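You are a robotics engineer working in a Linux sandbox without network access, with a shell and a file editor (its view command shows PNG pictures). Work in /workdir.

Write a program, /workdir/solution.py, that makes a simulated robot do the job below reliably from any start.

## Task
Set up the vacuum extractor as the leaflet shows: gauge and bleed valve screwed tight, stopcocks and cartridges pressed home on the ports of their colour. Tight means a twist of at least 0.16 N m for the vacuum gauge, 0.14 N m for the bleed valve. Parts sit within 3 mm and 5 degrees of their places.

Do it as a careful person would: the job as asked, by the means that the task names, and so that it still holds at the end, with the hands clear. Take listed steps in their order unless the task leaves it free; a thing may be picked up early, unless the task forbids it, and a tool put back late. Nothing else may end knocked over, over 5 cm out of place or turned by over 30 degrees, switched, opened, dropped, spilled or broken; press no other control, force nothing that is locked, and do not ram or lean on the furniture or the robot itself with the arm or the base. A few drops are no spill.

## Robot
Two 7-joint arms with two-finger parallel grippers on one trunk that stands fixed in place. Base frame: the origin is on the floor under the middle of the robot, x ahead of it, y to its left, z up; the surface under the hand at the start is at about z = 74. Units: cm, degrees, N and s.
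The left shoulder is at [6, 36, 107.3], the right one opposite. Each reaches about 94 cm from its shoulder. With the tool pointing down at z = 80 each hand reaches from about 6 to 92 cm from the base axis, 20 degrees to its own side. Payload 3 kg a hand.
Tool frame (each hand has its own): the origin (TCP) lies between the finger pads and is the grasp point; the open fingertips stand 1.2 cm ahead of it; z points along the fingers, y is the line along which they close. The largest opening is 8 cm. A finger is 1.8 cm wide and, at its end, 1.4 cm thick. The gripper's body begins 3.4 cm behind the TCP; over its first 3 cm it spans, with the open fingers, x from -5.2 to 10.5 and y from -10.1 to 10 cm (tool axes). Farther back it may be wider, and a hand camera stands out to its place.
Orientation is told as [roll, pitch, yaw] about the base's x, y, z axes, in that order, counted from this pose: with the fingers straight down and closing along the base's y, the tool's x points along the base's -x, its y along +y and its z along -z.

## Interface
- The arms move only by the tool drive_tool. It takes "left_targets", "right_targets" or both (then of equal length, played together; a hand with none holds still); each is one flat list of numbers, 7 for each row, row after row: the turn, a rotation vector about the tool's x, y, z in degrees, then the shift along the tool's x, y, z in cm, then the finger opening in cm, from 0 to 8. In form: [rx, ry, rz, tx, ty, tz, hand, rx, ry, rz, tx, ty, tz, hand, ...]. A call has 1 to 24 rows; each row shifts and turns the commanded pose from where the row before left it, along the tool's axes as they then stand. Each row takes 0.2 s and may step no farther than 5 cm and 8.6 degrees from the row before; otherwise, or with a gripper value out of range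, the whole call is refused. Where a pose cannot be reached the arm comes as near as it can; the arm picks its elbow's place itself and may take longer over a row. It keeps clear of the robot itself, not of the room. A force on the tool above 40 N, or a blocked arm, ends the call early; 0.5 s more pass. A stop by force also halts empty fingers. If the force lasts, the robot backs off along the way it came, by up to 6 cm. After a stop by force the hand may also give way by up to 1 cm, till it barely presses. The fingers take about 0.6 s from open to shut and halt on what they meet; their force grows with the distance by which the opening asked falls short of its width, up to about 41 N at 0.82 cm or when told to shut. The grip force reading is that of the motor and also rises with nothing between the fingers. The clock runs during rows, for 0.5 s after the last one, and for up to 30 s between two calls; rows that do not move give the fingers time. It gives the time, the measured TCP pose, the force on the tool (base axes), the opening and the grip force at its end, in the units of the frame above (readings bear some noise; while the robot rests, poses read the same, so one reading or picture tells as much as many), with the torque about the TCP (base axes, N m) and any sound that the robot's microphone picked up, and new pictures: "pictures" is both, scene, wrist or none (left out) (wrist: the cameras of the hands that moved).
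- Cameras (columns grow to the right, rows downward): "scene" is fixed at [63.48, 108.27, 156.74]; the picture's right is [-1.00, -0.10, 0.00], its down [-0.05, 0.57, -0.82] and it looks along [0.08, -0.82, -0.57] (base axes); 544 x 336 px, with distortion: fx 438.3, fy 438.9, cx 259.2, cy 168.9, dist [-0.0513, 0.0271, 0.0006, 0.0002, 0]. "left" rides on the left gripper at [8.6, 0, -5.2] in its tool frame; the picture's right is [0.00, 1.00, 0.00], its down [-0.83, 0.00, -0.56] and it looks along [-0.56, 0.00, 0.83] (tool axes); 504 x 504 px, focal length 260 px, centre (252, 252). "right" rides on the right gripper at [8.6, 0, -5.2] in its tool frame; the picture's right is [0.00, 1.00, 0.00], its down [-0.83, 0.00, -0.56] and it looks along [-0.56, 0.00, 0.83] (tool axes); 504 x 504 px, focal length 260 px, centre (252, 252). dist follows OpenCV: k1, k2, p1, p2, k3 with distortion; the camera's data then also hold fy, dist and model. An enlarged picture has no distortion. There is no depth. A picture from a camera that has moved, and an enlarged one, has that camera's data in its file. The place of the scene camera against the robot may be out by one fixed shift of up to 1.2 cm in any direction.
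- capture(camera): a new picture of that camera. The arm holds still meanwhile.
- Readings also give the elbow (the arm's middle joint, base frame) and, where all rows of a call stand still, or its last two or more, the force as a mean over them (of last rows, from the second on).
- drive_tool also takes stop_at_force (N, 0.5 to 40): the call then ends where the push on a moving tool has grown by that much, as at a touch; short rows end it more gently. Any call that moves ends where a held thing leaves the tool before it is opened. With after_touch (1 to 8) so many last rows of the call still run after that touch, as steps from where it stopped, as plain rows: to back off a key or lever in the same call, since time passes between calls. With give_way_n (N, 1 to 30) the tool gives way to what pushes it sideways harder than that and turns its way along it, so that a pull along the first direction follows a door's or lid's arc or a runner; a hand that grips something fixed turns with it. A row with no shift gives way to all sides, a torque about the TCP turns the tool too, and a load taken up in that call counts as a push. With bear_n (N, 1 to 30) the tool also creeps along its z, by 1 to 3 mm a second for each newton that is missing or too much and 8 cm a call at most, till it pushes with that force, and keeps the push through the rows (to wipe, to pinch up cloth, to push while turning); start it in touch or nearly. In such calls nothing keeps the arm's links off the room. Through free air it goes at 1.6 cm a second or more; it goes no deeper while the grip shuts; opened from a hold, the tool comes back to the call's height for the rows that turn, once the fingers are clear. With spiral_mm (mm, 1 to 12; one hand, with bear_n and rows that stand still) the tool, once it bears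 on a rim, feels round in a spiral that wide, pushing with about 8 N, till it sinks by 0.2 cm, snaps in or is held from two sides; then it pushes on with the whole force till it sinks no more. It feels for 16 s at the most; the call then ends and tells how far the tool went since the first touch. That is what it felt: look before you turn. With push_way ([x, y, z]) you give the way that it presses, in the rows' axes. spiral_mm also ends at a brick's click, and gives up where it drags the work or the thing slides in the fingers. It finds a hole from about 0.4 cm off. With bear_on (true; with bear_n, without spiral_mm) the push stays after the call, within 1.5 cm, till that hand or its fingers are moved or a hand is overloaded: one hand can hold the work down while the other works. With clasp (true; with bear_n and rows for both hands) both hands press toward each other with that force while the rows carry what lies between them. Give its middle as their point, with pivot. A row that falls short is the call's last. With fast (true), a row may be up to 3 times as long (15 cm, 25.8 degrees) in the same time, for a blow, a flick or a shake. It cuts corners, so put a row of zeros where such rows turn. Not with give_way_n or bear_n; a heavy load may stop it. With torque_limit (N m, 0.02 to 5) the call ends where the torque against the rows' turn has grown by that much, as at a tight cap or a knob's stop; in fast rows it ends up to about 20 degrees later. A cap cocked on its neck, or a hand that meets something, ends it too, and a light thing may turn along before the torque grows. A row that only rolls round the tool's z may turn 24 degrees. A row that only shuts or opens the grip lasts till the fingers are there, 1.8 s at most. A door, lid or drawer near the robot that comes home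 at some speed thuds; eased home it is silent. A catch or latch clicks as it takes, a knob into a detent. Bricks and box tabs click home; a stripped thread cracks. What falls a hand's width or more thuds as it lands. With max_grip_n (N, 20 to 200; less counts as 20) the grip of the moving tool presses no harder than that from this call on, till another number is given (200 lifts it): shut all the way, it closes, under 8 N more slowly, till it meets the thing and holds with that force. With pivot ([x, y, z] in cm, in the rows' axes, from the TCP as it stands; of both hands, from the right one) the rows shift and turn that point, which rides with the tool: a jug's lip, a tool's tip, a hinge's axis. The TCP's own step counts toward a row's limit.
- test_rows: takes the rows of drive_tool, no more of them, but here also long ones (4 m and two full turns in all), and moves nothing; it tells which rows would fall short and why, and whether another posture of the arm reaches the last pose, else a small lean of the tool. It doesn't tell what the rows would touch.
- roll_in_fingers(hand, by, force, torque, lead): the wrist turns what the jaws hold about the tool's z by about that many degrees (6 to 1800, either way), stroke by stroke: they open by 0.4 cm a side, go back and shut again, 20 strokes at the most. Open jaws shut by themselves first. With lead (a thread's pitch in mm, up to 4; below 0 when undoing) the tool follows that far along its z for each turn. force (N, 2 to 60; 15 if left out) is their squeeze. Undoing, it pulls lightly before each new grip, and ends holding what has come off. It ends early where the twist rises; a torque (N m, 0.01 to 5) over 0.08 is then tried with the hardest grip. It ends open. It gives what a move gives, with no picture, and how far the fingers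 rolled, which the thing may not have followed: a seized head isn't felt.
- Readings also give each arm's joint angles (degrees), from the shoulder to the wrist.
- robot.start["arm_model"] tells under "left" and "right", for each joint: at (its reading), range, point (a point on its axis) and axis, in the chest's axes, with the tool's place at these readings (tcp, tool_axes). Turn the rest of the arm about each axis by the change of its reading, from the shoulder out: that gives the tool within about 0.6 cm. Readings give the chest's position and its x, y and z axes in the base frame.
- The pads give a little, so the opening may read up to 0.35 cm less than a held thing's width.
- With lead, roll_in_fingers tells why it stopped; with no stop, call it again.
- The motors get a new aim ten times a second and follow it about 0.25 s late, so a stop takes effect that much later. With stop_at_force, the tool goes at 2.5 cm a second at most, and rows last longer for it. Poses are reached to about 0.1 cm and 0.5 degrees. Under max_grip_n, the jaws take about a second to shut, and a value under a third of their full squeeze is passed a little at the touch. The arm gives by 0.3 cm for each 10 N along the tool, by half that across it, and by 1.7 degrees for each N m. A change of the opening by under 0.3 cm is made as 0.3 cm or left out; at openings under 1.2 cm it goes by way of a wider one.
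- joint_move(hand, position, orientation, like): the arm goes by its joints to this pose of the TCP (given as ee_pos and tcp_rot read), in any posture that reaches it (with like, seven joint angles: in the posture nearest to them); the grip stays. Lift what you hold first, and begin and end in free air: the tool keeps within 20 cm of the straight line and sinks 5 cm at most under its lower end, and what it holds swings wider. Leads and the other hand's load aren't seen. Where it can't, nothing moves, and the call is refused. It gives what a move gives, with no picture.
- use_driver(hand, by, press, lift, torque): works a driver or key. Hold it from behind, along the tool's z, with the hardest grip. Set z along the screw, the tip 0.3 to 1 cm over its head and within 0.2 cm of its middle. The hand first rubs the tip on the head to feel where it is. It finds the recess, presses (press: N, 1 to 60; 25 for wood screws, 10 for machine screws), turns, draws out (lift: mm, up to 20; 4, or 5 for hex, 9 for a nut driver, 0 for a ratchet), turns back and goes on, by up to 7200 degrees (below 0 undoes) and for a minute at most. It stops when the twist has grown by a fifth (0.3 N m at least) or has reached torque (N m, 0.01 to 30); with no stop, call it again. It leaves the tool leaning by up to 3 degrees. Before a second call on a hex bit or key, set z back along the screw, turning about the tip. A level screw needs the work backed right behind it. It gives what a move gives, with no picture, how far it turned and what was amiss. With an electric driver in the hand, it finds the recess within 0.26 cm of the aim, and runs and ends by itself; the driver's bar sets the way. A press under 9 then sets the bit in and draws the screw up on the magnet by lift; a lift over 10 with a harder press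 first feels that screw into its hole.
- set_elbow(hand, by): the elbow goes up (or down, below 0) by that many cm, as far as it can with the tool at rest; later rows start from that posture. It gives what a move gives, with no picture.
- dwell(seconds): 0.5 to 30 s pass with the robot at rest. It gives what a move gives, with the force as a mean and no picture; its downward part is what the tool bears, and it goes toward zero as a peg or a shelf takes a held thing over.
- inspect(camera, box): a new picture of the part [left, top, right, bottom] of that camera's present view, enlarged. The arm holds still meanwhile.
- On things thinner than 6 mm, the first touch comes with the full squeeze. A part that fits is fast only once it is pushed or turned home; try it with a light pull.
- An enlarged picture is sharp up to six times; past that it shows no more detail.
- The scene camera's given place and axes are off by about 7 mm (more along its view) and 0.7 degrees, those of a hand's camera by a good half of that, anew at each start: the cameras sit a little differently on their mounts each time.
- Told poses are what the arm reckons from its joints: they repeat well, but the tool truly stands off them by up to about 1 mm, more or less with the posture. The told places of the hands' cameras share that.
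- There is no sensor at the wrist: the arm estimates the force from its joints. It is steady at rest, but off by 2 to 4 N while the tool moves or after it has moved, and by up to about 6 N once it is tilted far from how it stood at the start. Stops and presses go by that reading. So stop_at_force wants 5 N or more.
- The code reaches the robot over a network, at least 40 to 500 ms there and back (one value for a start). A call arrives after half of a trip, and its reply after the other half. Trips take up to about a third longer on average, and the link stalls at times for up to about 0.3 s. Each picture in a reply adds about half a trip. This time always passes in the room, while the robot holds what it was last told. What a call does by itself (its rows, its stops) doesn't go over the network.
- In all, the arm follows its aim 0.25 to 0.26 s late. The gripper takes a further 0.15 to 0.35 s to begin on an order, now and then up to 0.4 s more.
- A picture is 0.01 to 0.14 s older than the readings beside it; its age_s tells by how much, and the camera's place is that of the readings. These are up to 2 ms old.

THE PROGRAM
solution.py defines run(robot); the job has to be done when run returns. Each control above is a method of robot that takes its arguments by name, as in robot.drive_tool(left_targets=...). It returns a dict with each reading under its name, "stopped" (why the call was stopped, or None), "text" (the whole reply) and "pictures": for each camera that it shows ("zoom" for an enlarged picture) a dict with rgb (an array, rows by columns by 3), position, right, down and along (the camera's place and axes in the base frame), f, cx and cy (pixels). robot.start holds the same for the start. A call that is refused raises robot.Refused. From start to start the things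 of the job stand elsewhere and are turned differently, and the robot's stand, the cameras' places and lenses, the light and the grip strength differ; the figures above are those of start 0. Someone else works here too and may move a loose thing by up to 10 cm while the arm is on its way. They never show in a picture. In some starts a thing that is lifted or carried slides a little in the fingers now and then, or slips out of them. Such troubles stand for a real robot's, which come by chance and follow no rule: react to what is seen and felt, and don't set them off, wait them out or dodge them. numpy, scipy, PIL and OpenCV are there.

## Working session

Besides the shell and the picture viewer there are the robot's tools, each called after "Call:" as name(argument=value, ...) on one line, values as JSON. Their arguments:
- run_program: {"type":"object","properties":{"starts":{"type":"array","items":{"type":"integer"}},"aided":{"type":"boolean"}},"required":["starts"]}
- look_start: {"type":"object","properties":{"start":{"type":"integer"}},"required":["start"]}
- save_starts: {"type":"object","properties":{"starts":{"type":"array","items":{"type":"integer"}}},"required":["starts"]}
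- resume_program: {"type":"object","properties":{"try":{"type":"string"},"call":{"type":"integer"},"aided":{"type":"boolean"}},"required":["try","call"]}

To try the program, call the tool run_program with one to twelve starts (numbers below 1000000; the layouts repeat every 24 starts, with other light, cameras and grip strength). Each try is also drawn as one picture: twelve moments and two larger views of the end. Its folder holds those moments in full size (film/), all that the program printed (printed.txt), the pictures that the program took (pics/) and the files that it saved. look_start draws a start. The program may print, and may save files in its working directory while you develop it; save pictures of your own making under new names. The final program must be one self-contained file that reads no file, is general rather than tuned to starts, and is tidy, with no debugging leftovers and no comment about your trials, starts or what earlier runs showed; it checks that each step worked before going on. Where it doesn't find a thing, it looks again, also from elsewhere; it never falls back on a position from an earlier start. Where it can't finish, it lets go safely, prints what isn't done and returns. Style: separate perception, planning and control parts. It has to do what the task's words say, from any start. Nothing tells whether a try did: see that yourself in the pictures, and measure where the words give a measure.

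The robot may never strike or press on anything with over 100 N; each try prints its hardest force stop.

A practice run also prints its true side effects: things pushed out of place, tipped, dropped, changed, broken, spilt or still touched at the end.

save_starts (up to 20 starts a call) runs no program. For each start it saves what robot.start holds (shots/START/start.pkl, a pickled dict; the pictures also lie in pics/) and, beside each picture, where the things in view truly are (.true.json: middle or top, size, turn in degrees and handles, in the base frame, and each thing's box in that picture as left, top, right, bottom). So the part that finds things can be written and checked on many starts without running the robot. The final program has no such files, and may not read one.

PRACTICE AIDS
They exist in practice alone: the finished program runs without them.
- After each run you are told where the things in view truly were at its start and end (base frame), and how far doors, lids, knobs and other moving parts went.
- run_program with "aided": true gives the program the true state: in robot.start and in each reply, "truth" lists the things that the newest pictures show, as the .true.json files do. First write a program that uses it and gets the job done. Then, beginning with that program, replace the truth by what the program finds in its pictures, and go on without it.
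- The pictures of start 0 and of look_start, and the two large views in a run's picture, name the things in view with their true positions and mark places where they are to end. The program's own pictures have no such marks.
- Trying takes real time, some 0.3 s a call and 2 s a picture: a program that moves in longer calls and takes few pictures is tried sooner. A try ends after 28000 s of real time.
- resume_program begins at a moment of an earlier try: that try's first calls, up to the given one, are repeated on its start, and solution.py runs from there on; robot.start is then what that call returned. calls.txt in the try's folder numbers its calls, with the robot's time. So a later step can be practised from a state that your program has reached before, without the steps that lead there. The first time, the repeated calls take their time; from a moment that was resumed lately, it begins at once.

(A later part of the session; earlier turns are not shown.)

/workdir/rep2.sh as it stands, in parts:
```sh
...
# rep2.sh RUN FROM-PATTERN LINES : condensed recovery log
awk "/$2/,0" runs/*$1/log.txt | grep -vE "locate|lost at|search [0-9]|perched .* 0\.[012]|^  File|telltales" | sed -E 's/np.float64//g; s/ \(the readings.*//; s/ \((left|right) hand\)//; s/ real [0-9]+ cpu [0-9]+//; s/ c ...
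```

Call:
run_program(starts=[100,101,102,103,104,105,106,107,108,109,110,121], aided=true)

```text
start 100: the program ran to its end; ended at 394 s after 276 calls; force stops 0; side effects: none; picture: runs/057_start100/film.png
truly, at the start (base frame, cm): extractor tank middle [78.1, 3.1, 79.8], turned -73.0 degrees; collection rack middle [59.2, 29.4, 79.0], turned -85.0 degrees; collection tube middle [84.1, 36.0, 79.3], turned -95.0 degrees; collection tube middle [83.7, 31.6, 79.3], turned -95.0 degrees; collection tube middle [83.3, 27.1, 79.3], turned -95.0 degrees; collection tube middle [82.9, 22.6, 79.3], turned -95.0 degrees; extractor lid middle [59.4, -25.9, 76.6], turned -85.0 degrees; vacuum gauge middle [70.4, 34.5, 76.5], turned -107.0 degrees; bleed valve middle [68.7, 28.7, 76.4], turned -107.0 degrees; red stopcock middle [70.6, -27.8, 76.3], turned -90.0 degrees; yellow stopcock middle [70.7, -18.8, 76.3], turned -90.0 degrees; green stopcock middle [70.6, -32.3, 76.3], turned -90.0 degrees; blue stopcock middle [70.7, -23.3, 76.3], turned -90.0 degrees; red extraction cartridge middle [81.7, -23.7, 78.2], turned -63.0 degrees; yellow extraction cartridge middle [85.8, -31.7, 78.2], turned -63.0 degrees; green extraction cartridge middle [79.7, -19.7, 78.2], turned -63.0 degrees
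truly, at the end (base frame, cm): extractor tank middle [67.8, 5.1, 79.8], turned -70.0 degrees; collection rack middle [59.2, 29.4, 79.0], turned -85.0 degrees; collection tube middle [84.1, 36.0, 79.3], turned -95.0 degrees; collection tube middle [83.7, 31.6, 79.3], turned -95.0 degrees; collection tube middle [83.3, 27.1, 79.3], turned -95.0 degrees; collection tube middle [82.9, 22.6, 79.3], turned -95.0 degrees; extractor lid middle [67.9, 5.2, 85.9], turned -70.0 degrees; vacuum gauge middle [64.2, 15.0, 89.7], turned 102.0 degrees; bleed valve middle [68.7, 28.7, 76.4], turned -107.0 degrees; red stopcock middle [70.6, -27.8, 76.3], turned -90.0 degrees; yellow stopcock middle [70.7, -18.8, 76.3], turned -90.0 degrees; green stopcock middle [70.6, -32.3, 76.3], turned -90.0 degrees; blue stopcock middle [70.7, -23.3, 76.3], turned -90.0 degrees; red extraction cartridge middle [81.7, -23.7, 78.2], turned -63.0 degrees; yellow extraction cartridge middle [85.8, -31.7, 78.2], turned -63.0 degrees; green extraction cartridge middle [79.7, -19.7, 78.2], turned -63.0 degrees

start 101: the program ran to its end; ended at 960 s after 251 calls; force stops 0; side effects: none; picture: runs/057_start101/film.png
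truly, at the start (base frame, cm): extractor tank middle [75.8, 5.1, 79.8], turned -62.0 degrees; collection rack middle [59.5, 25.7, 79.0], turned -89.0 degrees; collection tube middle [80.2, 37.6, 79.3], turned -82.0 degrees; collection tube middle [80.9, 33.2, 79.3], turned -82.0 degrees; collection tube middle [81.5, 28.7, 79.3], turned -82.0 degrees; collection tube middle [82.1, 24.2, 79.3], turned -82.0 degrees; extractor lid middle [63.9, -23.8, 76.6], turned -82.0 degrees; vacuum gauge middle [73.9, 37.3, 76.5], turned -97.0 degrees; bleed valve middle [73.2, 31.4, 76.4], turned -97.0 degrees; red stopcock middle [75.6, -22.3, 76.3], turned -99.0 degrees; yellow stopcock middle [77.1, -13.4, 76.3], turned -99.0 degrees; green stopcock middle [74.9, -26.7, 76.3], turned -99.0 degrees; blue stopcock middle [76.3, -17.9, 76.3], turned -99.0 degrees; red extraction cartridge middle [85.1, -16.0, 78.2], turned -100.0 degrees; yellow extraction cartridge middle [83.6, -24.8, 78.2], turned -100.0 degrees; green extraction cartridge middle [85.9, -11.5, 78.2], turned -100.0 degrees
truly, at the end (base frame, cm): extractor tank middle [66.0, 4.0, 79.8], turned -110.0 degrees; collection rack middle [58.2, 25.9, 79.0], turned -94.0 degrees; collection tube middle [80.2, 37.6, 79.3], turned -82.0 degrees; collection tube middle [80.9, 33.2, 79.3], turned -82.0 degrees; collection tube middle [81.5, 28.7, 79.3], turned -82.0 degrees; collection tube middle [82.1, 24.2, 79.3], turned -82.0 degrees; extractor lid middle [65.9, 4.1, 85.9], turned -110.0 degrees; vacuum gauge middle [67.7, 45.2, 75.5], turned -112.0 degrees; bleed valve middle [73.2, 31.4, 76.4], turned -97.0 degrees; red stopcock middle [75.6, -22.3, 76.3], turned -99.0 degrees; yellow stopcock middle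 [77.1, -13.4, 76.3], turned -99.0 degrees; green stopcock middle [74.9, -26.7, 76.3], turned -99.0 degrees; blue stopcock middle [76.3, -17.9, 76.3], turned -99.0 degrees; red extraction cartridge middle [85.1, -16.0, 78.2], turned -100.0 degrees; yellow extraction cartridge middle [83.6, -24.8, 78.2], turned -100.0 degrees; green extraction cartridge middle [85.9, -11.5, 78.2], turned -100.0 degrees

start 102: the program ran to its end; ended at 1337 s after 414 calls; force stops 1, the hardest at 40 N; side effects: none; picture: runs/057_start102/film.png
truly, at the start (base frame, cm): extractor tank middle [76.0, 6.8, 79.8], turned -103.0 degrees; collection rack middle [59.4, 33.3, 79.0], turned -84.0 degrees; collection tube middle [86.0, 42.9, 79.3], turned -95.0 degrees; collection tube middle [85.6, 38.5, 79.3], turned -95.0 degrees; collection tube middle [85.3, 34.0, 79.3], turned -95.0 degrees; collection tube middle [84.9, 29.5, 79.3], turned -95.0 degrees; extractor lid middle [58.9, -22.3, 76.6], turned -93.0 degrees; vacuum gauge middle [72.3, 29.2, 76.5], turned -92.0 degrees; bleed valve middle [72.1, 23.2, 76.4], turned -92.0 degrees; red stopcock middle [74.9, -26.8, 76.3], turned -86.0 degrees; yellow stopcock middle [74.2, -17.9, 76.3], turned -86.0 degrees; green stopcock middle [75.2, -31.3, 76.3], turned -86.0 degrees; blue stopcock middle [74.5, -22.4, 76.3], turned -86.0 degrees; red extraction cartridge middle [86.8, -16.5, 78.2], turned -107.0 degrees; yellow extraction cartridge middle [84.2, -25.1, 78.2], turned -107.0 degrees; green extraction cartridge middle [88.1, -12.2, 78.2], turned -107.0 degrees
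truly, at the end (base frame, cm): extractor tank middle [67.9, 4.8, 79.8], turned -80.0 degrees; collection rack middle [59.4, 33.3, 79.0], turned -84.0 degrees; collection tube middle [86.0, 42.9, 79.3], turned -95.0 degrees; collection tube middle [85.6, 38.5, 79.3], turned -95.0 degrees; collection tube middle [85.3, 34.0, 79.3], turned -95.0 degrees; collection tube middle [84.9, 29.5, 79.3], turned -95.0 degrees; extractor lid middle [67.8, 4.9, 85.9], turned -80.0 degrees; vacuum gauge middle [66.1, 15.1, 89.4], turned -80.0 degrees; bleed valve middle [69.6, -5.4, 89.3], turned -91.0 degrees; red stopcock middle [66.3, 11.3, 88.7], turned -80.0 degrees; yellow stopcock middle [67.0, 7.5, 88.7], turned -80.0 degrees; green stopcock middle [67.9, 2.0, 88.7], turned -80.0 degrees; blue stopcock middle [74.6, -22.3, 76.3], turned -85.0 degrees; red extraction cartridge middle [86.8, -16.5, 78.2], turned -107.0 degrees; yellow extraction cartridge middle [84.2, -25.1, 78.2], turned -107.0 degrees; green extraction cartridge middle [88.1, -12.2, 78.2], turned -107.0 degrees

start 103: the program ran to its end; ended at 618 s after 187 calls; force stops 0; side effects: vm gauge on the floor; picture: runs/057_start103/film.png
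truly, at the start (base frame, cm): extractor tank middle [70.0, 5.6, 79.8], turned -66.0 degrees; collection rack middle [66.4, 33.0, 79.0], turned -90.0 degrees; collection tube middle [86.3, 34.1, 79.3], turned -93.0 degrees; collection tube middle [86.1, 29.6, 79.3], turned -93.0 degrees; collection tube middle [85.9, 25.1, 79.3], turned -93.0 degrees; collection tube middle [85.6, 20.6, 79.3], turned -93.0 degrees; extractor lid middle [60.4, -23.7, 76.6], turned -94.0 degrees; vacuum gauge middle [74.4, 31.1, 76.5], turned -63.0 degrees; bleed valve middle [77.1, 25.7, 76.4], turned -63.0 degrees; red stopcock middle [74.3, -23.4, 76.3], turned -64.0 degrees; yellow stopcock middle [70.4, -15.3, 76.3], turned -64.0 degrees; green stopcock middle [76.3, -27.5, 76.3], turned -64.0 degrees; blue stopcock middle [72.4, -19.3, 76.3], turned -64.0 degrees; red extraction cartridge middle [82.4, -19.6, 78.2], turned -91.0 degrees; yellow extraction cartridge middle [82.2, -28.6, 78.2], turned -91.0 degrees; green extraction cartridge middle [82.4, -15.1, 78.2], turned -91.0 degrees
truly, at the end (base frame, cm): extractor tank middle [67.8, 5.9, 79.8], turned -70.0 degrees; collection rack middle [66.4, 33.0, 79.0], turned -90.0 degrees; collection tube middle [86.3, 34.1, 79.3], turned -93.0 degrees; collection tube middle [86.1, 29.6, 79.3], turned -93.0 degrees; collection tube middle [85.9, 25.1, 79.3], turned -93.0 degrees; collection tube middle [85.6, 20.6, 79.3], turned -93.0 degrees; extractor lid middle [67.9, 6.0, 85.9], turned -70.0 degrees; vacuum gauge middle [31.7, 1.6, 1.5], turned -158.0 degrees; bleed valve middle [77.1, 25.7, 76.4], turned -63.0 degrees; red stopcock middle [74.3, -23.4, 76.3], turned -64.0 degrees; yellow stopcock middle [70.4,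 -15.3, 76.3], turned -64.0 degrees; green stopcock middle [76.3, -27.5, 76.3], turned -64.0 degrees; blue stopcock middle [72.4, -19.3, 76.3], turned -64.0 degrees; red extraction cartridge middle [82.4, -19.6, 78.2], turned -91.0 degrees; yellow extraction cartridge middle [82.2, -28.6, 78.2], turned -91.0 degrees; green extraction cartridge middle [82.4, -15.1, 78.2], turned -91.0 degrees

start 104: the program ran to its end; ended at 603 s after 198 calls; force stops 0; side effects: none; picture: runs/057_start104/film.png
truly, at the start (base frame, cm): extractor tank middle [76.8, 2.2, 79.8], turned -73.0 degrees; collection rack middle [60.1, 36.4, 79.0], turned -99.0 degrees; collection tube middle [84.9, 41.5, 79.3], turned -98.0 degrees; collection tube middle [84.3, 37.0, 79.3], turned -98.0 degrees; collection tube middle [83.7, 32.6, 79.3], turned -98.0 degrees; collection tube middle [83.1, 28.1, 79.3], turned -98.0 degrees; extractor lid middle [63.0, -28.0, 76.6], turned -98.0 degrees; vacuum gauge middle [70.7, 35.8, 76.5], turned -65.0 degrees; bleed valve middle [73.2, 30.3, 76.4], turned -65.0 degrees; red stopcock middle [73.8, -27.4, 76.3], turned -85.0 degrees; yellow stopcock middle [72.9, -18.5, 76.3], turned -85.0 degrees; green stopcock middle [74.2, -31.9, 76.3], turned -85.0 degrees; blue stopcock middle [73.4, -22.9, 76.3], turned -85.0 degrees; red extraction cartridge middle [82.2, -20.0, 78.2], turned -69.0 degrees; yellow extraction cartridge middle [85.3, -28.5, 78.2], turned -69.0 degrees; green extraction cartridge middle [80.6, -15.8, 78.2], turned -69.0 degrees
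truly, at the end (base frame, cm): extractor tank middle [68.8, 1.9, 79.8], turned -90.0 degrees; collection rack middle [60.1, 36.4, 79.0], turned -99.0 degrees; collection tube middle [84.9, 41.5, 79.3], turned -98.0 degrees; collection tube middle [84.3, 37.0, 79.3], turned -98.0 degrees; collection tube middle [83.7, 32.6, 79.3], turned -98.0 degrees; collection tube middle [83.1, 28.1, 79.3], turned -98.0 degrees; extractor lid middle [68.9, 1.9, 85.9], turned -90.0 degrees; vacuum gauge middle [90.7, 15.5, 75.9], turned -125.0 degrees; bleed valve middle [73.2, 30.3, 76.4], turned -65.0 degrees; red stopcock middle [73.8, -27.4, 76.3], turned -85.0 degrees; yellow stopcock middle [72.9, -18.5, 76.3], turned -85.0 degrees; green stopcock middle [74.2, -31.9, 76.3], turned -85.0 degrees; blue stopcock middle [73.4, -22.9, 76.3], turned -85.0 degrees; red extraction cartridge middle [82.2, -20.0, 78.2], turned -69.0 degrees; yellow extraction cartridge middle [85.3, -28.5, 78.2], turned -69.0 degrees; green extraction cartridge middle [80.6, -15.8, 78.2], turned -69.0 degrees

start 105: the program ran to its end; ended at 1653 s after 505 calls; force stops 0; side effects: none; picture: runs/057_start105/film.png
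truly, at the start (base frame, cm): extractor tank middle [71.8, 8.3, 79.8], turned -118.0 degrees; collection rack middle [58.9, 35.3, 79.0], turned -90.0 degrees; collection tube middle [83.0, 44.2, 79.3], turned -105.0 degrees; collection tube middle [81.8, 39.8, 79.3], turned -105.0 degrees; collection tube middle [80.7, 35.5, 79.3], turned -105.0 degrees; collection tube middle [79.5, 31.1, 79.3], turned -105.0 degrees; extractor lid middle [58.1, -25.1, 76.6], turned -92.0 degrees; vacuum gauge middle [68.2, 34.0, 76.5], turned -99.0 degrees; bleed valve middle [67.3, 28.1, 76.4], turned -99.0 degrees; red stopcock middle [71.1, -22.2, 76.3], turned -93.0 degrees; yellow stopcock middle [71.6, -13.2, 76.3], turned -93.0 degrees; green stopcock middle [70.9, -26.7, 76.3], turned -93.0 degrees; blue stopcock middle [71.3, -17.7, 76.3], turned -93.0 degrees; red extraction cartridge middle [80.0, -14.1, 78.2], turned -72.0 degrees; yellow extraction cartridge middle [82.8, -22.7, 78.2], turned -72.0 degrees; green extraction cartridge middle [78.6, -9.9, 78.2], turned -72.0 degrees
truly, at the end (base frame, cm): extractor tank middle [67.8, 5.0, 79.8], turned -80.0 degrees; collection rack middle [58.9, 35.3, 79.0], turned -90.0 degrees; collection tube middle [83.0, 44.2, 79.3], turned -105.0 degrees; collection tube middle [81.8, 39.8, 79.3], turned -105.0 degrees; collection tube middle [80.7, 35.5, 79.3], turned -105.0 degrees; collection tube middle [79.5, 31.1, 79.3], turned -105.0 degrees; extractor lid middle [67.7, 5.1, 85.9], turned -80.0 degrees; vacuum gauge middle [65.9, 15.3, 89.4], turned -80.0 degrees; bleed valve middle [69.5, -5.2, 89.3], turned -95.0 degrees; red stopcock middle [66.2, 11.5, 88.7], turned -80.0 degrees; yellow stopcock middle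 [66.8, 7.8, 88.7], turned -79.0 degrees; green stopcock middle [67.8, 2.2, 88.7], turned -80.0 degrees; blue stopcock middle [71.3, -17.7, 76.3], turned -93.0 degrees; red extraction cartridge middle [80.0, -14.1, 78.2], turned -72.0 degrees; yellow extraction cartridge middle [82.8, -22.7, 78.2], turned -72.0 degrees; green extraction cartridge middle [78.6, -9.9, 78.2], turned -72.0 degrees

start 106: the program ran to its end; ended at 2114 s after 558 calls; force stops 0; side effects: none; picture: runs/057_start106/film.png
truly, at the start (base frame, cm): extractor tank middle [78.1, 6.3, 79.8], turned -74.0 degrees; collection rack middle [58.5, 34.5, 79.0], turned -92.0 degrees; collection tube middle [85.3, 42.3, 79.3], turned -112.0 degrees; collection tube middle [83.6, 38.1, 79.3], turned -112.0 degrees; collection tube middle [81.9, 34.0, 79.3], turned -112.0 degrees; collection tube middle [80.2, 29.8, 79.3], turned -112.0 degrees; extractor lid middle [59.0, -12.4, 76.6], turned -88.0 degrees; vacuum gauge middle [69.8, 35.3, 76.5], turned -111.0 degrees; bleed valve middle [67.6, 29.7, 76.4], turned -111.0 degrees; red stopcock middle [72.1, -20.0, 76.3], turned -70.0 degrees; yellow stopcock middle [69.1, -11.5, 76.3], turned -70.0 degrees; green stopcock middle [73.6, -24.3, 76.3], turned -70.0 degrees; blue stopcock middle [70.6, -15.8, 76.3], turned -70.0 degrees; red extraction cartridge middle [83.7, -23.2, 78.2], turned -69.0 degrees; yellow extraction cartridge middle [86.9, -31.6, 78.2], turned -69.0 degrees; green extraction cartridge middle [82.1, -19.0, 78.2], turned -69.0 degrees
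truly, at the end (base frame, cm): extractor tank middle [66.8, 7.8, 79.8], turned -70.0 degrees; collection rack middle [58.5, 34.5, 79.0], turned -92.0 degrees; collection tube middle [85.3, 42.3, 79.3], turned -112.0 degrees; collection tube middle [83.6, 38.1, 79.3], turned -112.0 degrees; collection tube middle [81.9, 34.0, 79.3], turned -112.0 degrees; collection tube middle [80.2, 29.8, 79.3], turned -112.0 degrees; extractor lid middle [66.8, 7.8, 85.9], turned -70.0 degrees; vacuum gauge middle [63.2, 17.6, 89.4], turned -70.0 degrees; bleed valve middle [70.4, -1.9, 89.3], turned -110.0 degrees; red stopcock middle [64.2, 13.9, 88.7], turned -69.0 degrees; yellow stopcock middle [65.5, 10.3, 88.7], turned -69.0 degrees; green stopcock middle [73.6, -24.2, 76.3], turned -70.0 degrees; blue stopcock middle [70.6, -15.8, 76.3], turned -70.0 degrees; red extraction cartridge middle [83.8, -23.1, 78.2], turned -80.0 degrees; yellow extraction cartridge middle [86.9, -31.6, 78.2], turned -69.0 degrees; green extraction cartridge middle [82.0, -19.0, 78.2], turned -64.0 degrees

start 107: the program ran to its end; ended at 817 s after 251 calls; force stops 0; side effects: none; picture: runs/057_start107/film.png
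truly, at the start (base frame, cm): extractor tank middle [79.6, 5.1, 79.8], turned -71.0 degrees; collection rack middle [60.0, 37.0, 79.0], turned -88.0 degrees; collection tube middle [78.4, 43.1, 79.3], turned -79.0 degrees; collection tube middle [79.2, 38.6, 79.3], turned -79.0 degrees; collection tube middle [80.1, 34.2, 79.3], turned -79.0 degrees; collection tube middle [80.9, 29.8, 79.3], turned -79.0 degrees; extractor lid middle [61.1, -12.7, 76.6], turned -78.0 degrees; vacuum gauge middle [69.4, 30.1, 76.5], turned -101.0 degrees; bleed valve middle [68.2, 24.2, 76.4], turned -101.0 degrees; red stopcock middle [70.9, -25.0, 76.3], turned -95.0 degrees; yellow stopcock middle [71.7, -16.0, 76.3], turned -95.0 degrees; green stopcock middle [70.5, -29.5, 76.3], turned -95.0 degrees; blue stopcock middle [71.3, -20.5, 76.3], turned -95.0 degrees; red extraction cartridge middle [84.6, -17.0, 78.2], turned -102.0 degrees; yellow extraction cartridge middle [82.7, -25.8, 78.2], turned -102.0 degrees; green extraction cartridge middle [85.6, -12.6, 78.2], turned -102.0 degrees
truly, at the end (base frame, cm): extractor tank middle [67.9, 5.1, 79.8], turned -70.0 degrees; collection rack middle [60.0, 37.0, 79.0], turned -88.0 degrees; collection tube middle [78.4, 43.1, 79.3], turned -79.0 degrees; collection tube middle [79.2, 38.6, 79.3], turned -79.0 degrees; collection tube middle [80.1, 34.2, 79.3], turned -79.0 degrees; collection tube middle [80.9, 29.8, 79.3], turned -79.0 degrees; extractor lid middle [67.9, 5.0, 85.9], turned -70.0 degrees; vacuum gauge middle [64.5, 14.8, 89.4], turned -71.0 degrees; bleed valve middle [68.1, 42.3, 75.3], turned -109.0 degrees; red stopcock middle [70.9, -25.0, 76.3], turned -95.0 degrees; yellow stopcock middle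 [71.7, -16.0, 76.3], turned -95.0 degrees; green stopcock middle [70.5, -29.5, 76.3], turned -95.0 degrees; blue stopcock middle [71.3, -20.5, 76.3], turned -95.0 degrees; red extraction cartridge middle [84.6, -17.0, 78.2], turned -102.0 degrees; yellow extraction cartridge middle [82.7, -25.8, 78.2], turned -102.0 degrees; green extraction cartridge middle [85.6, -12.6, 78.2], turned -102.0 degrees

start 108: the program ran to its end; ended at 1381 s after 405 calls; force stops 0; side effects: none; picture: runs/057_start108/film.png
truly, at the start (base frame, cm): extractor tank middle [77.8, 9.3, 79.8], turned -98.0 degrees; collection rack middle [63.8, 29.7, 79.0], turned -95.0 degrees; collection tube middle [88.4, 40.0, 79.3], turned -103.0 degrees; collection tube middle [87.3, 35.6, 79.3], turned -103.0 degrees; collection tube middle [86.3, 31.3, 79.3], turned -103.0 degrees; collection tube middle [85.3, 26.9, 79.3], turned -103.0 degrees; extractor lid middle [59.4, -23.8, 76.6], turned -96.0 degrees; vacuum gauge middle [76.8, 36.1, 76.5], turned -91.0 degrees; bleed valve middle [76.7, 30.1, 76.4], turned -91.0 degrees; red stopcock middle [69.2, -24.3, 76.3], turned -94.0 degrees; yellow stopcock middle [69.9, -15.3, 76.3], turned -94.0 degrees; green stopcock middle [68.9, -28.8, 76.3], turned -94.0 degrees; blue stopcock middle [69.6, -19.8, 76.3], turned -94.0 degrees; red extraction cartridge middle [81.1, -17.1, 78.2], turned -70.0 degrees; yellow extraction cartridge middle [84.1, -25.5, 78.2], turned -70.0 degrees; green extraction cartridge middle [79.6, -12.8, 78.2], turned -70.0 degrees
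truly, at the end (base frame, cm): extractor tank middle [66.0, 3.1, 79.8], turned -110.0 degrees; collection rack middle [63.8, 29.7, 79.0], turned -95.0 degrees; collection tube middle [88.4, 40.0, 79.3], turned -103.0 degrees; collection tube middle [87.3, 35.6, 79.3], turned -103.0 degrees; collection tube middle [86.3, 31.3, 79.3], turned -103.0 degrees; collection tube middle [85.3, 26.9, 79.3], turned -103.0 degrees; extractor lid middle [66.0, 3.1, 85.9], turned -111.0 degrees; vacuum gauge middle [69.7, 12.8, 89.4], turned -111.0 degrees; bleed valve middle [91.6, -3.1, 75.8], turned 128.0 degrees; red stopcock middle [69.2, -24.3, 76.3], turned -94.0 degrees; yellow stopcock middle [69.9, -15.3, 76.3], turned -94.0 degrees; green stopcock middle [68.9, -28.8, 76.3], turned -94.0 degrees; blue stopcock middle [69.6, -19.8, 76.3], turned -94.0 degrees; red extraction cartridge middle [81.1, -17.1, 78.2], turned -70.0 degrees; yellow extraction cartridge middle [84.1, -25.5, 78.2], turned -70.0 degrees; green extraction cartridge middle [79.7, -12.8, 78.2], turned -74.0 degrees

start 109: the program ran to its end; ended at 748 s after 354 calls; force stops 0; side effects: none; picture: runs/057_start109/film.png
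truly, at the start (base frame, cm): extractor tank middle [76.6, 2.8, 79.8], turned -74.0 degrees; collection rack middle [59.9, 35.3, 79.0], turned -83.0 degrees; collection tube middle [87.0, 32.3, 79.3], turned -120.0 degrees; collection tube middle [84.7, 28.4, 79.3], turned -120.0 degrees; collection tube middle [82.5, 24.5, 79.3], turned -120.0 degrees; collection tube middle [80.2, 20.6, 79.3], turned -120.0 degrees; extractor lid middle [62.3, -13.4, 76.6], turned -91.0 degrees; vacuum gauge middle [71.9, 26.2, 76.5], turned -115.0 degrees; bleed valve middle [69.4, 20.7, 76.4], turned -115.0 degrees; red stopcock middle [70.0, -25.6, 76.3], turned -88.0 degrees; yellow stopcock middle [69.8, -16.6, 76.3], turned -88.0 degrees; green stopcock middle [70.2, -30.1, 76.3], turned -88.0 degrees; blue stopcock middle [69.9, -21.1, 76.3], turned -88.0 degrees; red extraction cartridge middle [84.4, -19.1, 78.2], turned -124.0 degrees; yellow extraction cartridge middle [79.4, -26.6, 78.2], turned -124.0 degrees; green extraction cartridge middle [86.9, -15.4, 78.2], turned -124.0 degrees
truly, at the end (base frame, cm): extractor tank middle [75.0, 2.0, 79.8], turned -91.0 degrees; collection rack middle [59.9, 35.3, 79.0], turned -83.0 degrees; collection tube middle [87.0, 32.3, 79.3], turned -120.0 degrees; collection tube middle [84.7, 28.4, 79.3], turned -120.0 degrees; collection tube middle [82.5, 24.5, 79.3], turned -120.0 degrees; collection tube middle [80.2, 20.6, 79.3], turned -120.0 degrees; extractor lid middle [75.0, 2.0, 85.9], turned -91.0 degrees; vacuum gauge middle [75.2, 12.4, 89.4], turned -91.0 degrees; bleed valve middle [69.2, 20.8, 76.4], turned -124.0 degrees; red stopcock middle [70.0, -25.6, 76.3], turned -88.0 degrees; yellow stopcock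 middle [69.8, -16.6, 76.3], turned -88.0 degrees; green stopcock middle [70.2, -30.1, 76.3], turned -88.0 degrees; blue stopcock middle [69.9, -21.1, 76.3], turned -88.0 degrees; red extraction cartridge middle [84.4, -19.1, 78.2], turned -124.0 degrees; yellow extraction cartridge middle [79.4, -26.6, 78.2], turned -124.0 degrees; green extraction cartridge middle [86.9, -15.4, 78.2], turned -124.0 degrees

start 110: the program ran to its end; ended at 773 s after 213 calls; force stops 0; side effects: none; picture: runs/057_start110/film.png
truly, at the start (base frame, cm): extractor tank middle [77.8, 2.6, 79.8], turned -109.0 degrees; collection rack middle [65.5, 31.8, 79.0], turned -100.0 degrees; collection tube middle [86.1, 37.4, 79.3], turned -88.0 degrees; collection tube middle [86.2, 32.9, 79.3], turned -88.0 degrees; collection tube middle [86.4, 28.4, 79.3], turned -88.0 degrees; collection tube middle [86.6, 23.9, 79.3], turned -88.0 degrees; extractor lid middle [58.4, -22.5, 76.6], turned -90.0 degrees; vacuum gauge middle [79.2, 25.7, 76.5], turned -113.0 degrees; bleed valve middle [76.8, 20.2, 76.4], turned -113.0 degrees; red stopcock middle [65.7, -20.7, 76.3], turned -92.0 degrees; yellow stopcock middle [66.0, -11.7, 76.3], turned -92.0 degrees; green stopcock middle [65.6, -25.2, 76.3], turned -92.0 degrees; blue stopcock middle [65.9, -16.2, 76.3], turned -92.0 degrees; red extraction cartridge middle [80.7, -21.7, 78.2], turned -86.0 degrees; yellow extraction cartridge middle [81.4, -30.7, 78.2], turned -86.0 degrees; green extraction cartridge middle [80.4, -17.2, 78.2], turned -86.0 degrees
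truly, at the end (base frame, cm): extractor tank middle [62.9, 5.1, 79.8], turned -110.0 degrees; collection rack middle [65.5, 31.8, 79.0], turned -100.0 degrees; collection tube middle [86.1, 37.4, 79.3], turned -88.0 degrees; collection tube middle [86.2, 32.9, 79.3], turned -88.0 degrees; collection tube middle [86.4, 28.4, 79.3], turned -88.0 degrees; collection tube middle [86.6, 23.9, 79.3], turned -88.0 degrees; extractor lid middle [62.9, 5.1, 85.9], turned -110.0 degrees; vacuum gauge middle [64.3, 14.1, 88.6], turned -111.0 degrees; bleed valve middle [76.8, 20.2, 76.4], turned -113.0 degrees; red stopcock middle [65.7, -20.7, 76.3], turned -92.0 degrees; yellow stopcock middle [66.0, -11.7, 76.3], turned -92.0 degrees; green stopcock middle [65.6, -25.2, 76.3], turned -92.0 degrees; blue stopcock middle [65.9, -16.2, 76.3], turned -92.0 degrees; red extraction cartridge middle [80.7, -21.7, 78.2], turned -86.0 degrees; yellow extraction cartridge middle [81.4, -30.7, 78.2], turned -86.0 degrees; green extraction cartridge middle [80.4, -17.2, 78.2], turned -86.0 degrees

start 121: the program ran to its end; ended at 523 s after 241 calls; force stops 0; side effects: none; picture: runs/057_start121/film.png
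truly, at the start (base frame, cm): extractor tank middle [78.9, 7.4, 79.8], turned -98.0 degrees; collection rack middle [60.9, 24.0, 79.0], turned -87.0 degrees; collection tube middle [81.1, 39.4, 79.3], turned -58.0 degrees; collection tube middle [83.5, 35.6, 79.3], turned -58.0 degrees; collection tube middle [85.8, 31.7, 79.3], turned -58.0 degrees; collection tube middle [88.2, 27.9, 79.3], turned -58.0 degrees; extractor lid middle [58.5, -18.9, 76.6], turned -89.0 degrees; vacuum gauge middle [69.3, 25.7, 76.5], turned -95.0 degrees; bleed valve middle [68.7, 19.7, 76.4], turned -95.0 degrees; red stopcock middle [72.9, -17.5, 76.3], turned -66.0 degrees; yellow stopcock middle [69.2, -9.3, 76.3], turned -66.0 degrees; green stopcock middle [74.8, -21.6, 76.3], turned -66.0 degrees; blue stopcock middle [71.1, -13.4, 76.3], turned -66.0 degrees; red extraction cartridge middle [83.7, -19.6, 78.2], turned -81.0 degrees; yellow extraction cartridge middle [85.1, -28.5, 78.2], turned -81.0 degrees; green extraction cartridge middle [82.9, -15.2, 78.2], turned -81.0 degrees
truly, at the end (base frame, cm): extractor tank middle [78.9, 7.4, 79.8], turned -98.0 degrees; collection rack middle [60.9, 24.0, 79.0], turned -87.0 degrees; collection tube middle [81.1, 39.4, 79.3], turned -58.0 degrees; collection tube middle [83.5, 35.6, 79.3], turned -58.0 degrees; collection tube middle [85.8, 31.7, 79.3], turned -58.0 degrees; collection tube middle [88.2, 27.9, 79.3], turned -58.0 degrees; extractor lid middle [60.0, -33.1, 76.6], turned -30.0 degrees; vacuum gauge middle [69.3, 25.7, 76.5], turned -95.0 degrees; bleed valve middle [68.7, 19.7, 76.4], turned -95.0 degrees; red stopcock middle [72.9, -17.5, 76.3], turned -66.0 degrees; yellow stopcock middle [69.2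, -9.3, 76.3], turned -66.0 degrees; green stopcock middle [74.8, -21.6, 76.3], turned -66.0 degrees; blue stopcock middle [71.1, -13.4, 76.3], turned -66.0 degrees; red extraction cartridge middle [83.7, -19.6, 78.2], turned -81.0 degrees; yellow extraction cartridge middle [85.1, -28.5, 78.2], turned -81.0 degrees; green extraction cartridge middle [82.9, -15.2, 78.2], turned -81.0 degrees
```

```bash
cd /workdir; for s in 100 101 102 103 104 105 106 107 108 109 110 121; do echo "#### $s"; grep -E "^MODE|^RESULT|^!! |FOUND|^the |^it |^no |^DONE|rescue|  lay |Impasse:|Trouble:" runs/057_start$s/log.txt | sed -E 's/np.float64//g; s/ cpu [0-9]+//; s/Traceback.*//; s/hold .*axis/axis/' | cut -c1-185 | uniq -c | sed -E 's/^ +1 //' | head -16; done
```

```text
#### 100
MODE vs
the gauge does not get tight
  FOUND gauge on lid mid [64.3 15.  89.7] (64.35 15.00 87.76 | dir 138 tilt 0.7) truth [([64.2, 15.0, 89.7], 102.0, 0)]
the fingers did not close on the gauge as they should
  FOUND gauge on lid mid [64.3 15.  89.7] (64.34 14.99 87.81 | dir 101 tilt 0.3) truth [([64.2, 15.0, 89.7], 102.0, 0)]
the fingers did not close on the gauge as they should
  FOUND gauge on lid mid [64.4 15.  89.8] (64.37 14.98 87.83 | dir 102 tilt 0.4) truth [([64.2, 15.0, 89.7], 102.0, 0)]
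the fingers did not close on the gauge as they should
  FOUND gauge on lid mid [64.4 15.  89.8] (64.37 14.96 87.81 | dir 112 tilt 0.3) truth [([64.2, 15.0, 89.7], 102.0, 0)]
the fingers did not close on the gauge as they should
  FOUND gauge on lid mid [64.4 15.  89.8] (64.38 14.96 87.84 | dir 112 tilt 0.3) truth [([64.2, 15.0, 89.7], 102.0, 0)]
the fingers did not close on the gauge as they should
  FOUND gauge on lid mid [64.4 15.  89.8] (64.38 14.98 87.83 | dir 104 tilt 0.2) truth [([64.2, 15.0, 89.7], 102.0, 0)]
the fingers did not close on the gauge as they should
  FOUND gauge on lid mid [64.4 15.  89.8] (64.37 14.97 87.82 | dir 95 tilt 0.4) truth [([64.2, 15.0, 89.7], 102.0, 0)]
the fingers did not close on the gauge as they should
#### 101
MODE gs
!! FORCED DROP gauge (68.49 14.26 89.19 | yaw -110.44 tilt 0.36)
the gauge slipped in the fingers
  FOUND gauge on None mid [68.  27.2 76. ] (68.00 27.19 77.91 | dir 28 tilt 179.7) truth [([67.9, 27.2, 75.9], -170.0, 180)]
  rescue left lean [  -9.   12.    0. -144.] axis in tool [0.26 0.   0.96] 4.75
  lay left [66.  42.  77.1] [-53.   9.   0.  80.] (66.30 43.97 77.18 | dir -100 tilt 110.6)
  NOT FOUND gauge on None mid [66.  42.2 76.6] (66.31 44.03 77.26 | dir -100 tilt 110.7) truth [([67.7, 45.2, 75.5], -112.0, 54)]
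RESULT FAIL gauge ution.py", line 2232, in _in
      2 <run_path>.Impasse: the gauge is not to be found
#### 102
MODE vs
RESULT ok gauge 
!! FORCED DROP valve (68.33 -5.44 89.26 | yaw -80.19 tilt 1.56)
the valve slipped in the fingers
  FOUND valve on None mid [66.1  0.2 88.5] (66.10 0.24 90.29 | dir -172 tilt 179.2) truth [([66.0, 0.2, 88.5], 86.0, 180)]
  rescue left lean [  21.  -48.    0. -156.] axis in tool [-0.8  -0.    0.61] 3.25
  lay left [72.  42.  75.8] [-30.  -5.  -0. -80.] (71.74 43.87 75.92 | dir -79 tilt 97.9)
  FOUND valve on None mid [72.1 42.6 75.1] (71.75 44.28 74.45 | dir -78 tilt 68.5) truth [([72.0, 42.6, 75.1], -157.0, 68)]
  rescue left lean [ 39.   8.   0. -78.] axis in tool [-0.48  0.   -0.88] 3.25
  FOUND valve on fitting holder mid [72.2 23.2 76.5] (72.15 23.16 74.67 | dir -13 tilt 1.3) truth [([72.1, 23.1, 76.4], -111.0, 0)]
RESULT ok valve drop
RESULT ok red stopcock 
RESULT ok yellow stopcock 
!! FORCED DROP green stopcock (69.16 2.94 88.44 | yaw -80.35 tilt 0.14)
the green stopcock slipped in the fingers
  FOUND green stopcock on None mid [69.4  4.9 87.3] (68.76 3.25 87.38 | dir 68 tilt 92.0) truth [([69.1, 4.9, 87.2], 158.0, 90)]
#### 103
MODE gs
!! FORCED DROP gauge (63.23 14.72 89.31 | yaw -70.28 tilt 0.20)
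the gauge slipped in the fingers
  NOT FOUND gauge on None mid [63.2 14.7 94.2] (63.23 14.72 92.31 | dir 114 tilt 0.2) truth [([31.7, 1.6, 1.5], -158.0, 54)]
RESULT FAIL gauge ution.py", line 2232, in _in
      2 <run_path>.Impasse: the gauge is not to be found
#### 104
MODE gs
!! FORCED DROP gauge (70.08 12.28 89.37 | yaw -89.71 tilt 0.07)
the gauge slipped in the fingers
  FOUND gauge on None mid [90.6 15.6 75.9] (90.65 15.58 77.88 | dir 100 tilt 179.5) truth [([90.7, 15.5, 75.9], -125.0, 180), ([72.0, 33.1, 74.8], -65.0, 0)]
the gauge lies where no hand can take it
  FOUND gauge on None mid [90.7 15.6 75.9] (90.67 15.58 77.85 | dir 117 tilt 179.2) truth [([90.7, 15.5, 75.9], -125.0, 180), ([72.0, 33.1, 74.8], -65.0, 0)]
the gauge lies where no hand can take it
  FOUND gauge on None mid [90.7 15.6 75.9] (90.67 15.60 77.88 | dir 93 tilt 179.5) truth [([90.7, 15.5, 75.9], -125.0, 180), ([72.0, 33.1, 74.8], -65.0, 0)]
the gauge lies where no hand can take it
  FOUND gauge on None mid [90.7 15.6 75.9] (90.68 15.55 77.82 | dir 40 tilt 179.2) truth [([90.7, 15.5, 75.9], -125.0, 180), ([72.0, 33.1, 74.8], -65.0, 0)]
the gauge lies where no hand can take it
  FOUND gauge on None mid [90.7 15.6 75.9] (90.69 15.59 77.87 | dir 110 tilt 179.3) truth [([90.7, 15.5, 75.9], -125.0, 180), ([72.0, 33.1, 74.8], -65.0, 0)]
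the gauge lies where no hand can take it
  FOUND gauge on None mid [90.7 15.6 75.9] (90.68 15.56 77.85 | dir 116 tilt 179.2) truth [([90.7, 15.5, 75.9], -125.0, 180), ([72.0, 33.1, 74.8], -65.0, 0)]
the gauge lies where no hand can take it
  FOUND gauge on None mid [90.7 15.6 75.9] (90.66 15.56 77.81 | dir 69 tilt 179.6) truth [([90.7, 15.5, 75.9], -125.0, 180), ([72.0, 33.1, 74.8], -65.0, 0)]
#### 105
MODE ss
RESULT ok gauge 
RESULT ok valve 
RESULT ok red stopcock 
!! FORCED DROP yellow stopcock (65.80 6.30 88.55 | yaw -81.01 tilt 0.46)
the yellow stopcock slipped in the fingers
  FOUND yellow stopcock on None mid [52.6  4.1 74.6] (50.88 3.60 74.60 | dir 16 tilt 89.8) truth [([52.6, 4.1, 75.0], -74.0, 90)]
  rescue right lean [ 0.  0.  0. 16.] axis in tool [-1.  0. -0.] 2.0
  lay right [ 60.  -39.   75.3] [ 0.  0.  0. 60.] (58.48 -41.59 74.77 | dir 60 tilt 90.4)
  FOUND yellow stopcock on None mid [ 59.4 -40.1  74.6] (58.57 -41.60 74.64 | dir 60 tilt 90.4) truth [([59.4, -40.1, 75.0], -30.0, 90)]
  rescue right lean [-45.  26.   0.  60.] axis in tool [-0.62  0.   -0.78] 2.0
  FOUND yellow stopcock on stopcock holder mid [ 71.5 -22.2  76.4] (71.51 -22.22 74.66 | dir -8 tilt 0.0) truth [([71.4, -22.6, 76.3], -22.0, 0)]
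the yellow stopcock slipped in the fingers
  FOUND yellow stopcock on None mid [ 67.  -23.3  75.5] (67.66 -21.66 75.47 | dir -112 tilt 90.1) truth [([67.0, -23.3, 75.0], -23.0, 90)]
  rescue right lean [ 0.  0.  0. 68.] axis in tool [ 1. -0.  0.] 2.0
  lay right [ 60.  -39.   75.3] [  0.   0.   0. 100.] (59.53 -36.59 75.10 | dir -80 tilt 90.0)
#### 106
MODE ss
RESULT ok gauge 
RESULT ok valve 
!! FORCED DROP red stopcock (66.30 13.07 88.43 | yaw -70.53 tilt 0.55)
the red stopcock slipped in the fingers
  FOUND red stopcock on None mid [63.8 12.2 88.1] (65.49 12.74 88.05 | dir -161 tilt 89.0) truth [([63.9, 12.2, 87.7], -71.0, 90)]
  rescue right lean [ 17. -49.   0. 199.] axis in tool [-0.6  0.  -0.8] 2.0
the red stopcock stopped 1.1 cm short of its seat
  lay right [ 60.  -33.   75.6] [-43.  25.   0.  60.] (58.52 -35.60 74.65 | dir 62 tilt 90.1)
  FOUND red stopcock on None mid [ 59.4 -33.9  75.5] (58.53 -35.40 75.45 | dir 61 tilt 90.0) truth [([59.4, -34.0, 75.0], 151.0, 90)]
  rescue right lean [-46.  25.   0.  61.] axis in tool [-0.62 -0.   -0.79] 2.0
  lay right [ 60.  -39.   76.4] [-43.  25.   0.  60.] (58.60 -41.43 75.37 | dir 60 tilt 90.3)
  FOUND red stopcock on None mid [ 59.7 -39.4  75.5] (58.86 -40.95 75.57 | dir 61 tilt 91.3) truth [([59.7, -39.6, 75.0], 151.0, 90)]
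  rescue right lean [-46.  25.   0.  61.] axis in tool [-0.63  0.   -0.77] 2.0
  FOUND red stopcock on stopcock holder mid [ 72.4 -19.8  76.4] (72.35 -19.76 74.69 | dir -6 tilt 0.4) truth [([72.7, -20.2, 76.3], 48.0, 0)]
the red stopcock does not go in
#### 107
MODE vs
RESULT ok gauge 
!! FORCED DROP valve (69.71 -4.53 89.39 | yaw -100.34 tilt 0.96)
the valve slipped in the fingers
  FOUND valve on None mid [57.7 -6.4 75.3] (56.02 -6.94 74.59 | dir 17 tilt 68.8) truth [([57.7, -6.3, 75.1], -78.0, 68)]
  rescue left lean [  4. -14.   0.  17.] axis in tool [-0.99 -0.   -0.11] 3.25
  lay left [69.  42.  75.8] [  4.  11.   0. -20.] (66.76 42.90 75.30 | dir -20 tilt 90.3)
  NOT FOUND valve on None mid [68.6 42.2 75.1] (66.83 42.81 75.11 | dir -19 tilt 90.0) truth [([68.1, 42.3, 75.3], -109.0, 90)]
RESULT FAIL valve ution.py", line 2232, in _in
      2 <run_path>.Impasse: the valve is not to be found
#### 108
MODE vs
RESULT ok gauge 
!! FORCED DROP valve (63.84 -6.48 89.45 | yaw -110.24 tilt 0.53)
the valve slipped in the fingers
  FOUND valve on None mid [91.5 -3.2 75.8] (91.46 -3.22 77.58 | dir -2 tilt 177.8) truth [([91.6, -3.1, 75.8], 128.0, 180)]
the valve lies where no hand can take it
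  FOUND valve on None mid [91.6 -3.2 75.7] (91.55 -3.23 77.57 | dir 5 tilt 179.1) truth [([91.6, -3.1, 75.8], 128.0, 180)]
the valve lies where no hand can take it
  FOUND valve on None mid [91.5 -3.2 75.7] (91.39 -3.20 77.56 | dir -7 tilt 175.9) truth [([91.6, -3.1, 75.8], 128.0, 180)]
the valve lies where no hand can take it
  FOUND valve on None mid [91.4 -3.2 75.8] (91.28 -3.17 77.63 | dir -14 tilt 174.6) truth [([91.6, -3.1, 75.8], 128.0, 180)]
the valve lies where no hand can take it
  FOUND valve on None mid [91.5 -3.2 75.7] (91.46 -3.25 77.58 | dir 1 tilt 178.0) truth [([91.6, -3.1, 75.8], 128.0, 180)]
the valve lies where no hand can take it
  FOUND valve on None mid [91.5 -3.2 75.7] (91.48 -3.24 77.56 | dir -2 tilt 178.1) truth [([91.6, -3.1, 75.8], 128.0, 180)]
the valve lies where no hand can take it
#### 109
MODE vs
RESULT ok gauge 
the valve does not go in
  FOUND valve on fitting holder mid [69.3 20.7 76.5] (69.34 20.69 74.65 | dir -66 tilt 0.2) truth [([69.4, 20.7, 76.4], -114.0, 0)]
the valve does not go in
  FOUND valve on fitting holder mid [69.3 20.7 76.5] (69.30 20.74 74.70 | dir -76 tilt 0.6) truth [([69.3, 20.8, 76.4], -123.0, 0)]
the valve does not go in
  FOUND valve on fitting holder mid [69.3 20.7 76.5] (69.33 20.69 74.68 | dir -77 tilt 0.5) truth [([69.4, 20.8, 76.4], -123.0, 0)]
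the valve does not go in
  FOUND valve on fitting holder mid [69.3 20.7 76.5] (69.32 20.75 74.69 | dir -15 tilt 0.3) truth [([69.4, 20.8, 76.4], -124.0, 0)]
the valve does not go in
  FOUND valve on fitting holder mid [69.3 20.6 76.5] (69.32 20.61 74.65 | dir 63 tilt 0.6) truth [([69.4, 20.7, 76.4], -124.0, 0)]
the valve does not go in
  FOUND valve on fitting holder mid [69.3 20.7 76.5] (69.25 20.70 74.68 | dir -47 tilt 0.6) truth [([69.3, 20.8, 76.4], -125.0, 0)]
the valve does not go in
  FOUND valve on fitting holder mid [69.4 20.6 76.5] (69.39 20.62 74.69 | dir 99 tilt 0.4) truth [([69.4, 20.7, 76.4], -125.0, 0)]
#### 110
MODE gs
!! FORCED DROP gauge (64.31 14.04 89.42 | yaw -110.59 tilt 0.31)
the gauge slipped in the fingers
  NOT FOUND gauge on None mid [64.3 14.  94.3] (64.29 14.03 92.40 | dir 164 tilt 0.4) truth [([64.3, 14.1, 88.6], -111.0, 0)]
RESULT FAIL gauge ution.py", line 2232, in _in
      2 <run_path>.Impasse: the gauge is not to be found
#### 121
MODE gs
the lid does not go in
  lay right [ 60.  -27.   78.8] [ 0.  0.  0. 60.] (60.00 -26.98 74.10 | dir 15 tilt 0.4)
  FOUND lid on None mid [ 60.  -26.9  76.6] (60.01 -26.94 74.00 | dir -0 tilt 0.0) truth [([60.0, -26.9, 76.6], -30.0, 0)]
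the lid does not go in
  lay right [ 60.  -33.   78.8] [ 0.  0.  0. 60.] (60.07 -32.98 74.09 | dir 103 tilt 0.3)
  FOUND lid on None mid [ 60.1 -33.   76.6] (60.14 -33.04 74.00 | dir -0 tilt 0.0) truth [([60.1, -33.0, 76.6], -30.0, 0)]
the lid does not go in
  lay right [ 60.  -27.   78.7] [ 0.  0.  0. 60.] (59.99 -27.00 74.06 | dir -127 tilt 0.4)
  FOUND lid on None mid [ 60.1 -27.   76.6] (60.07 -26.98 74.00 | dir -0 tilt 0.0) truth [([60.0, -27.0, 76.6], -30.0, 0)]
the lid does not go in
  lay right [ 60.  -33.   78.8] [ 0.  0.  0. 60.] (60.00 -33.08 74.10 | dir 102 tilt 0.4)
  FOUND lid on None mid [ 60.  -33.1  76.6] (60.01 -33.08 74.00 | dir -0 tilt 0.0) truth [([60.0, -33.1, 76.6], -31.0, 0)]
the lid does not go in
  lay right [ 60.  -27.   78.7] [ 0.  0.  0. 60.] (60.04 -27.02 74.05 | dir 69 tilt 0.2)
  FOUND lid on None mid [ 60.  -27.   76.6] (60.03 -27.01 74.00 | dir -0 tilt 0.0) truth [([60.0, -27.0, 76.6], -30.0, 0)]
```

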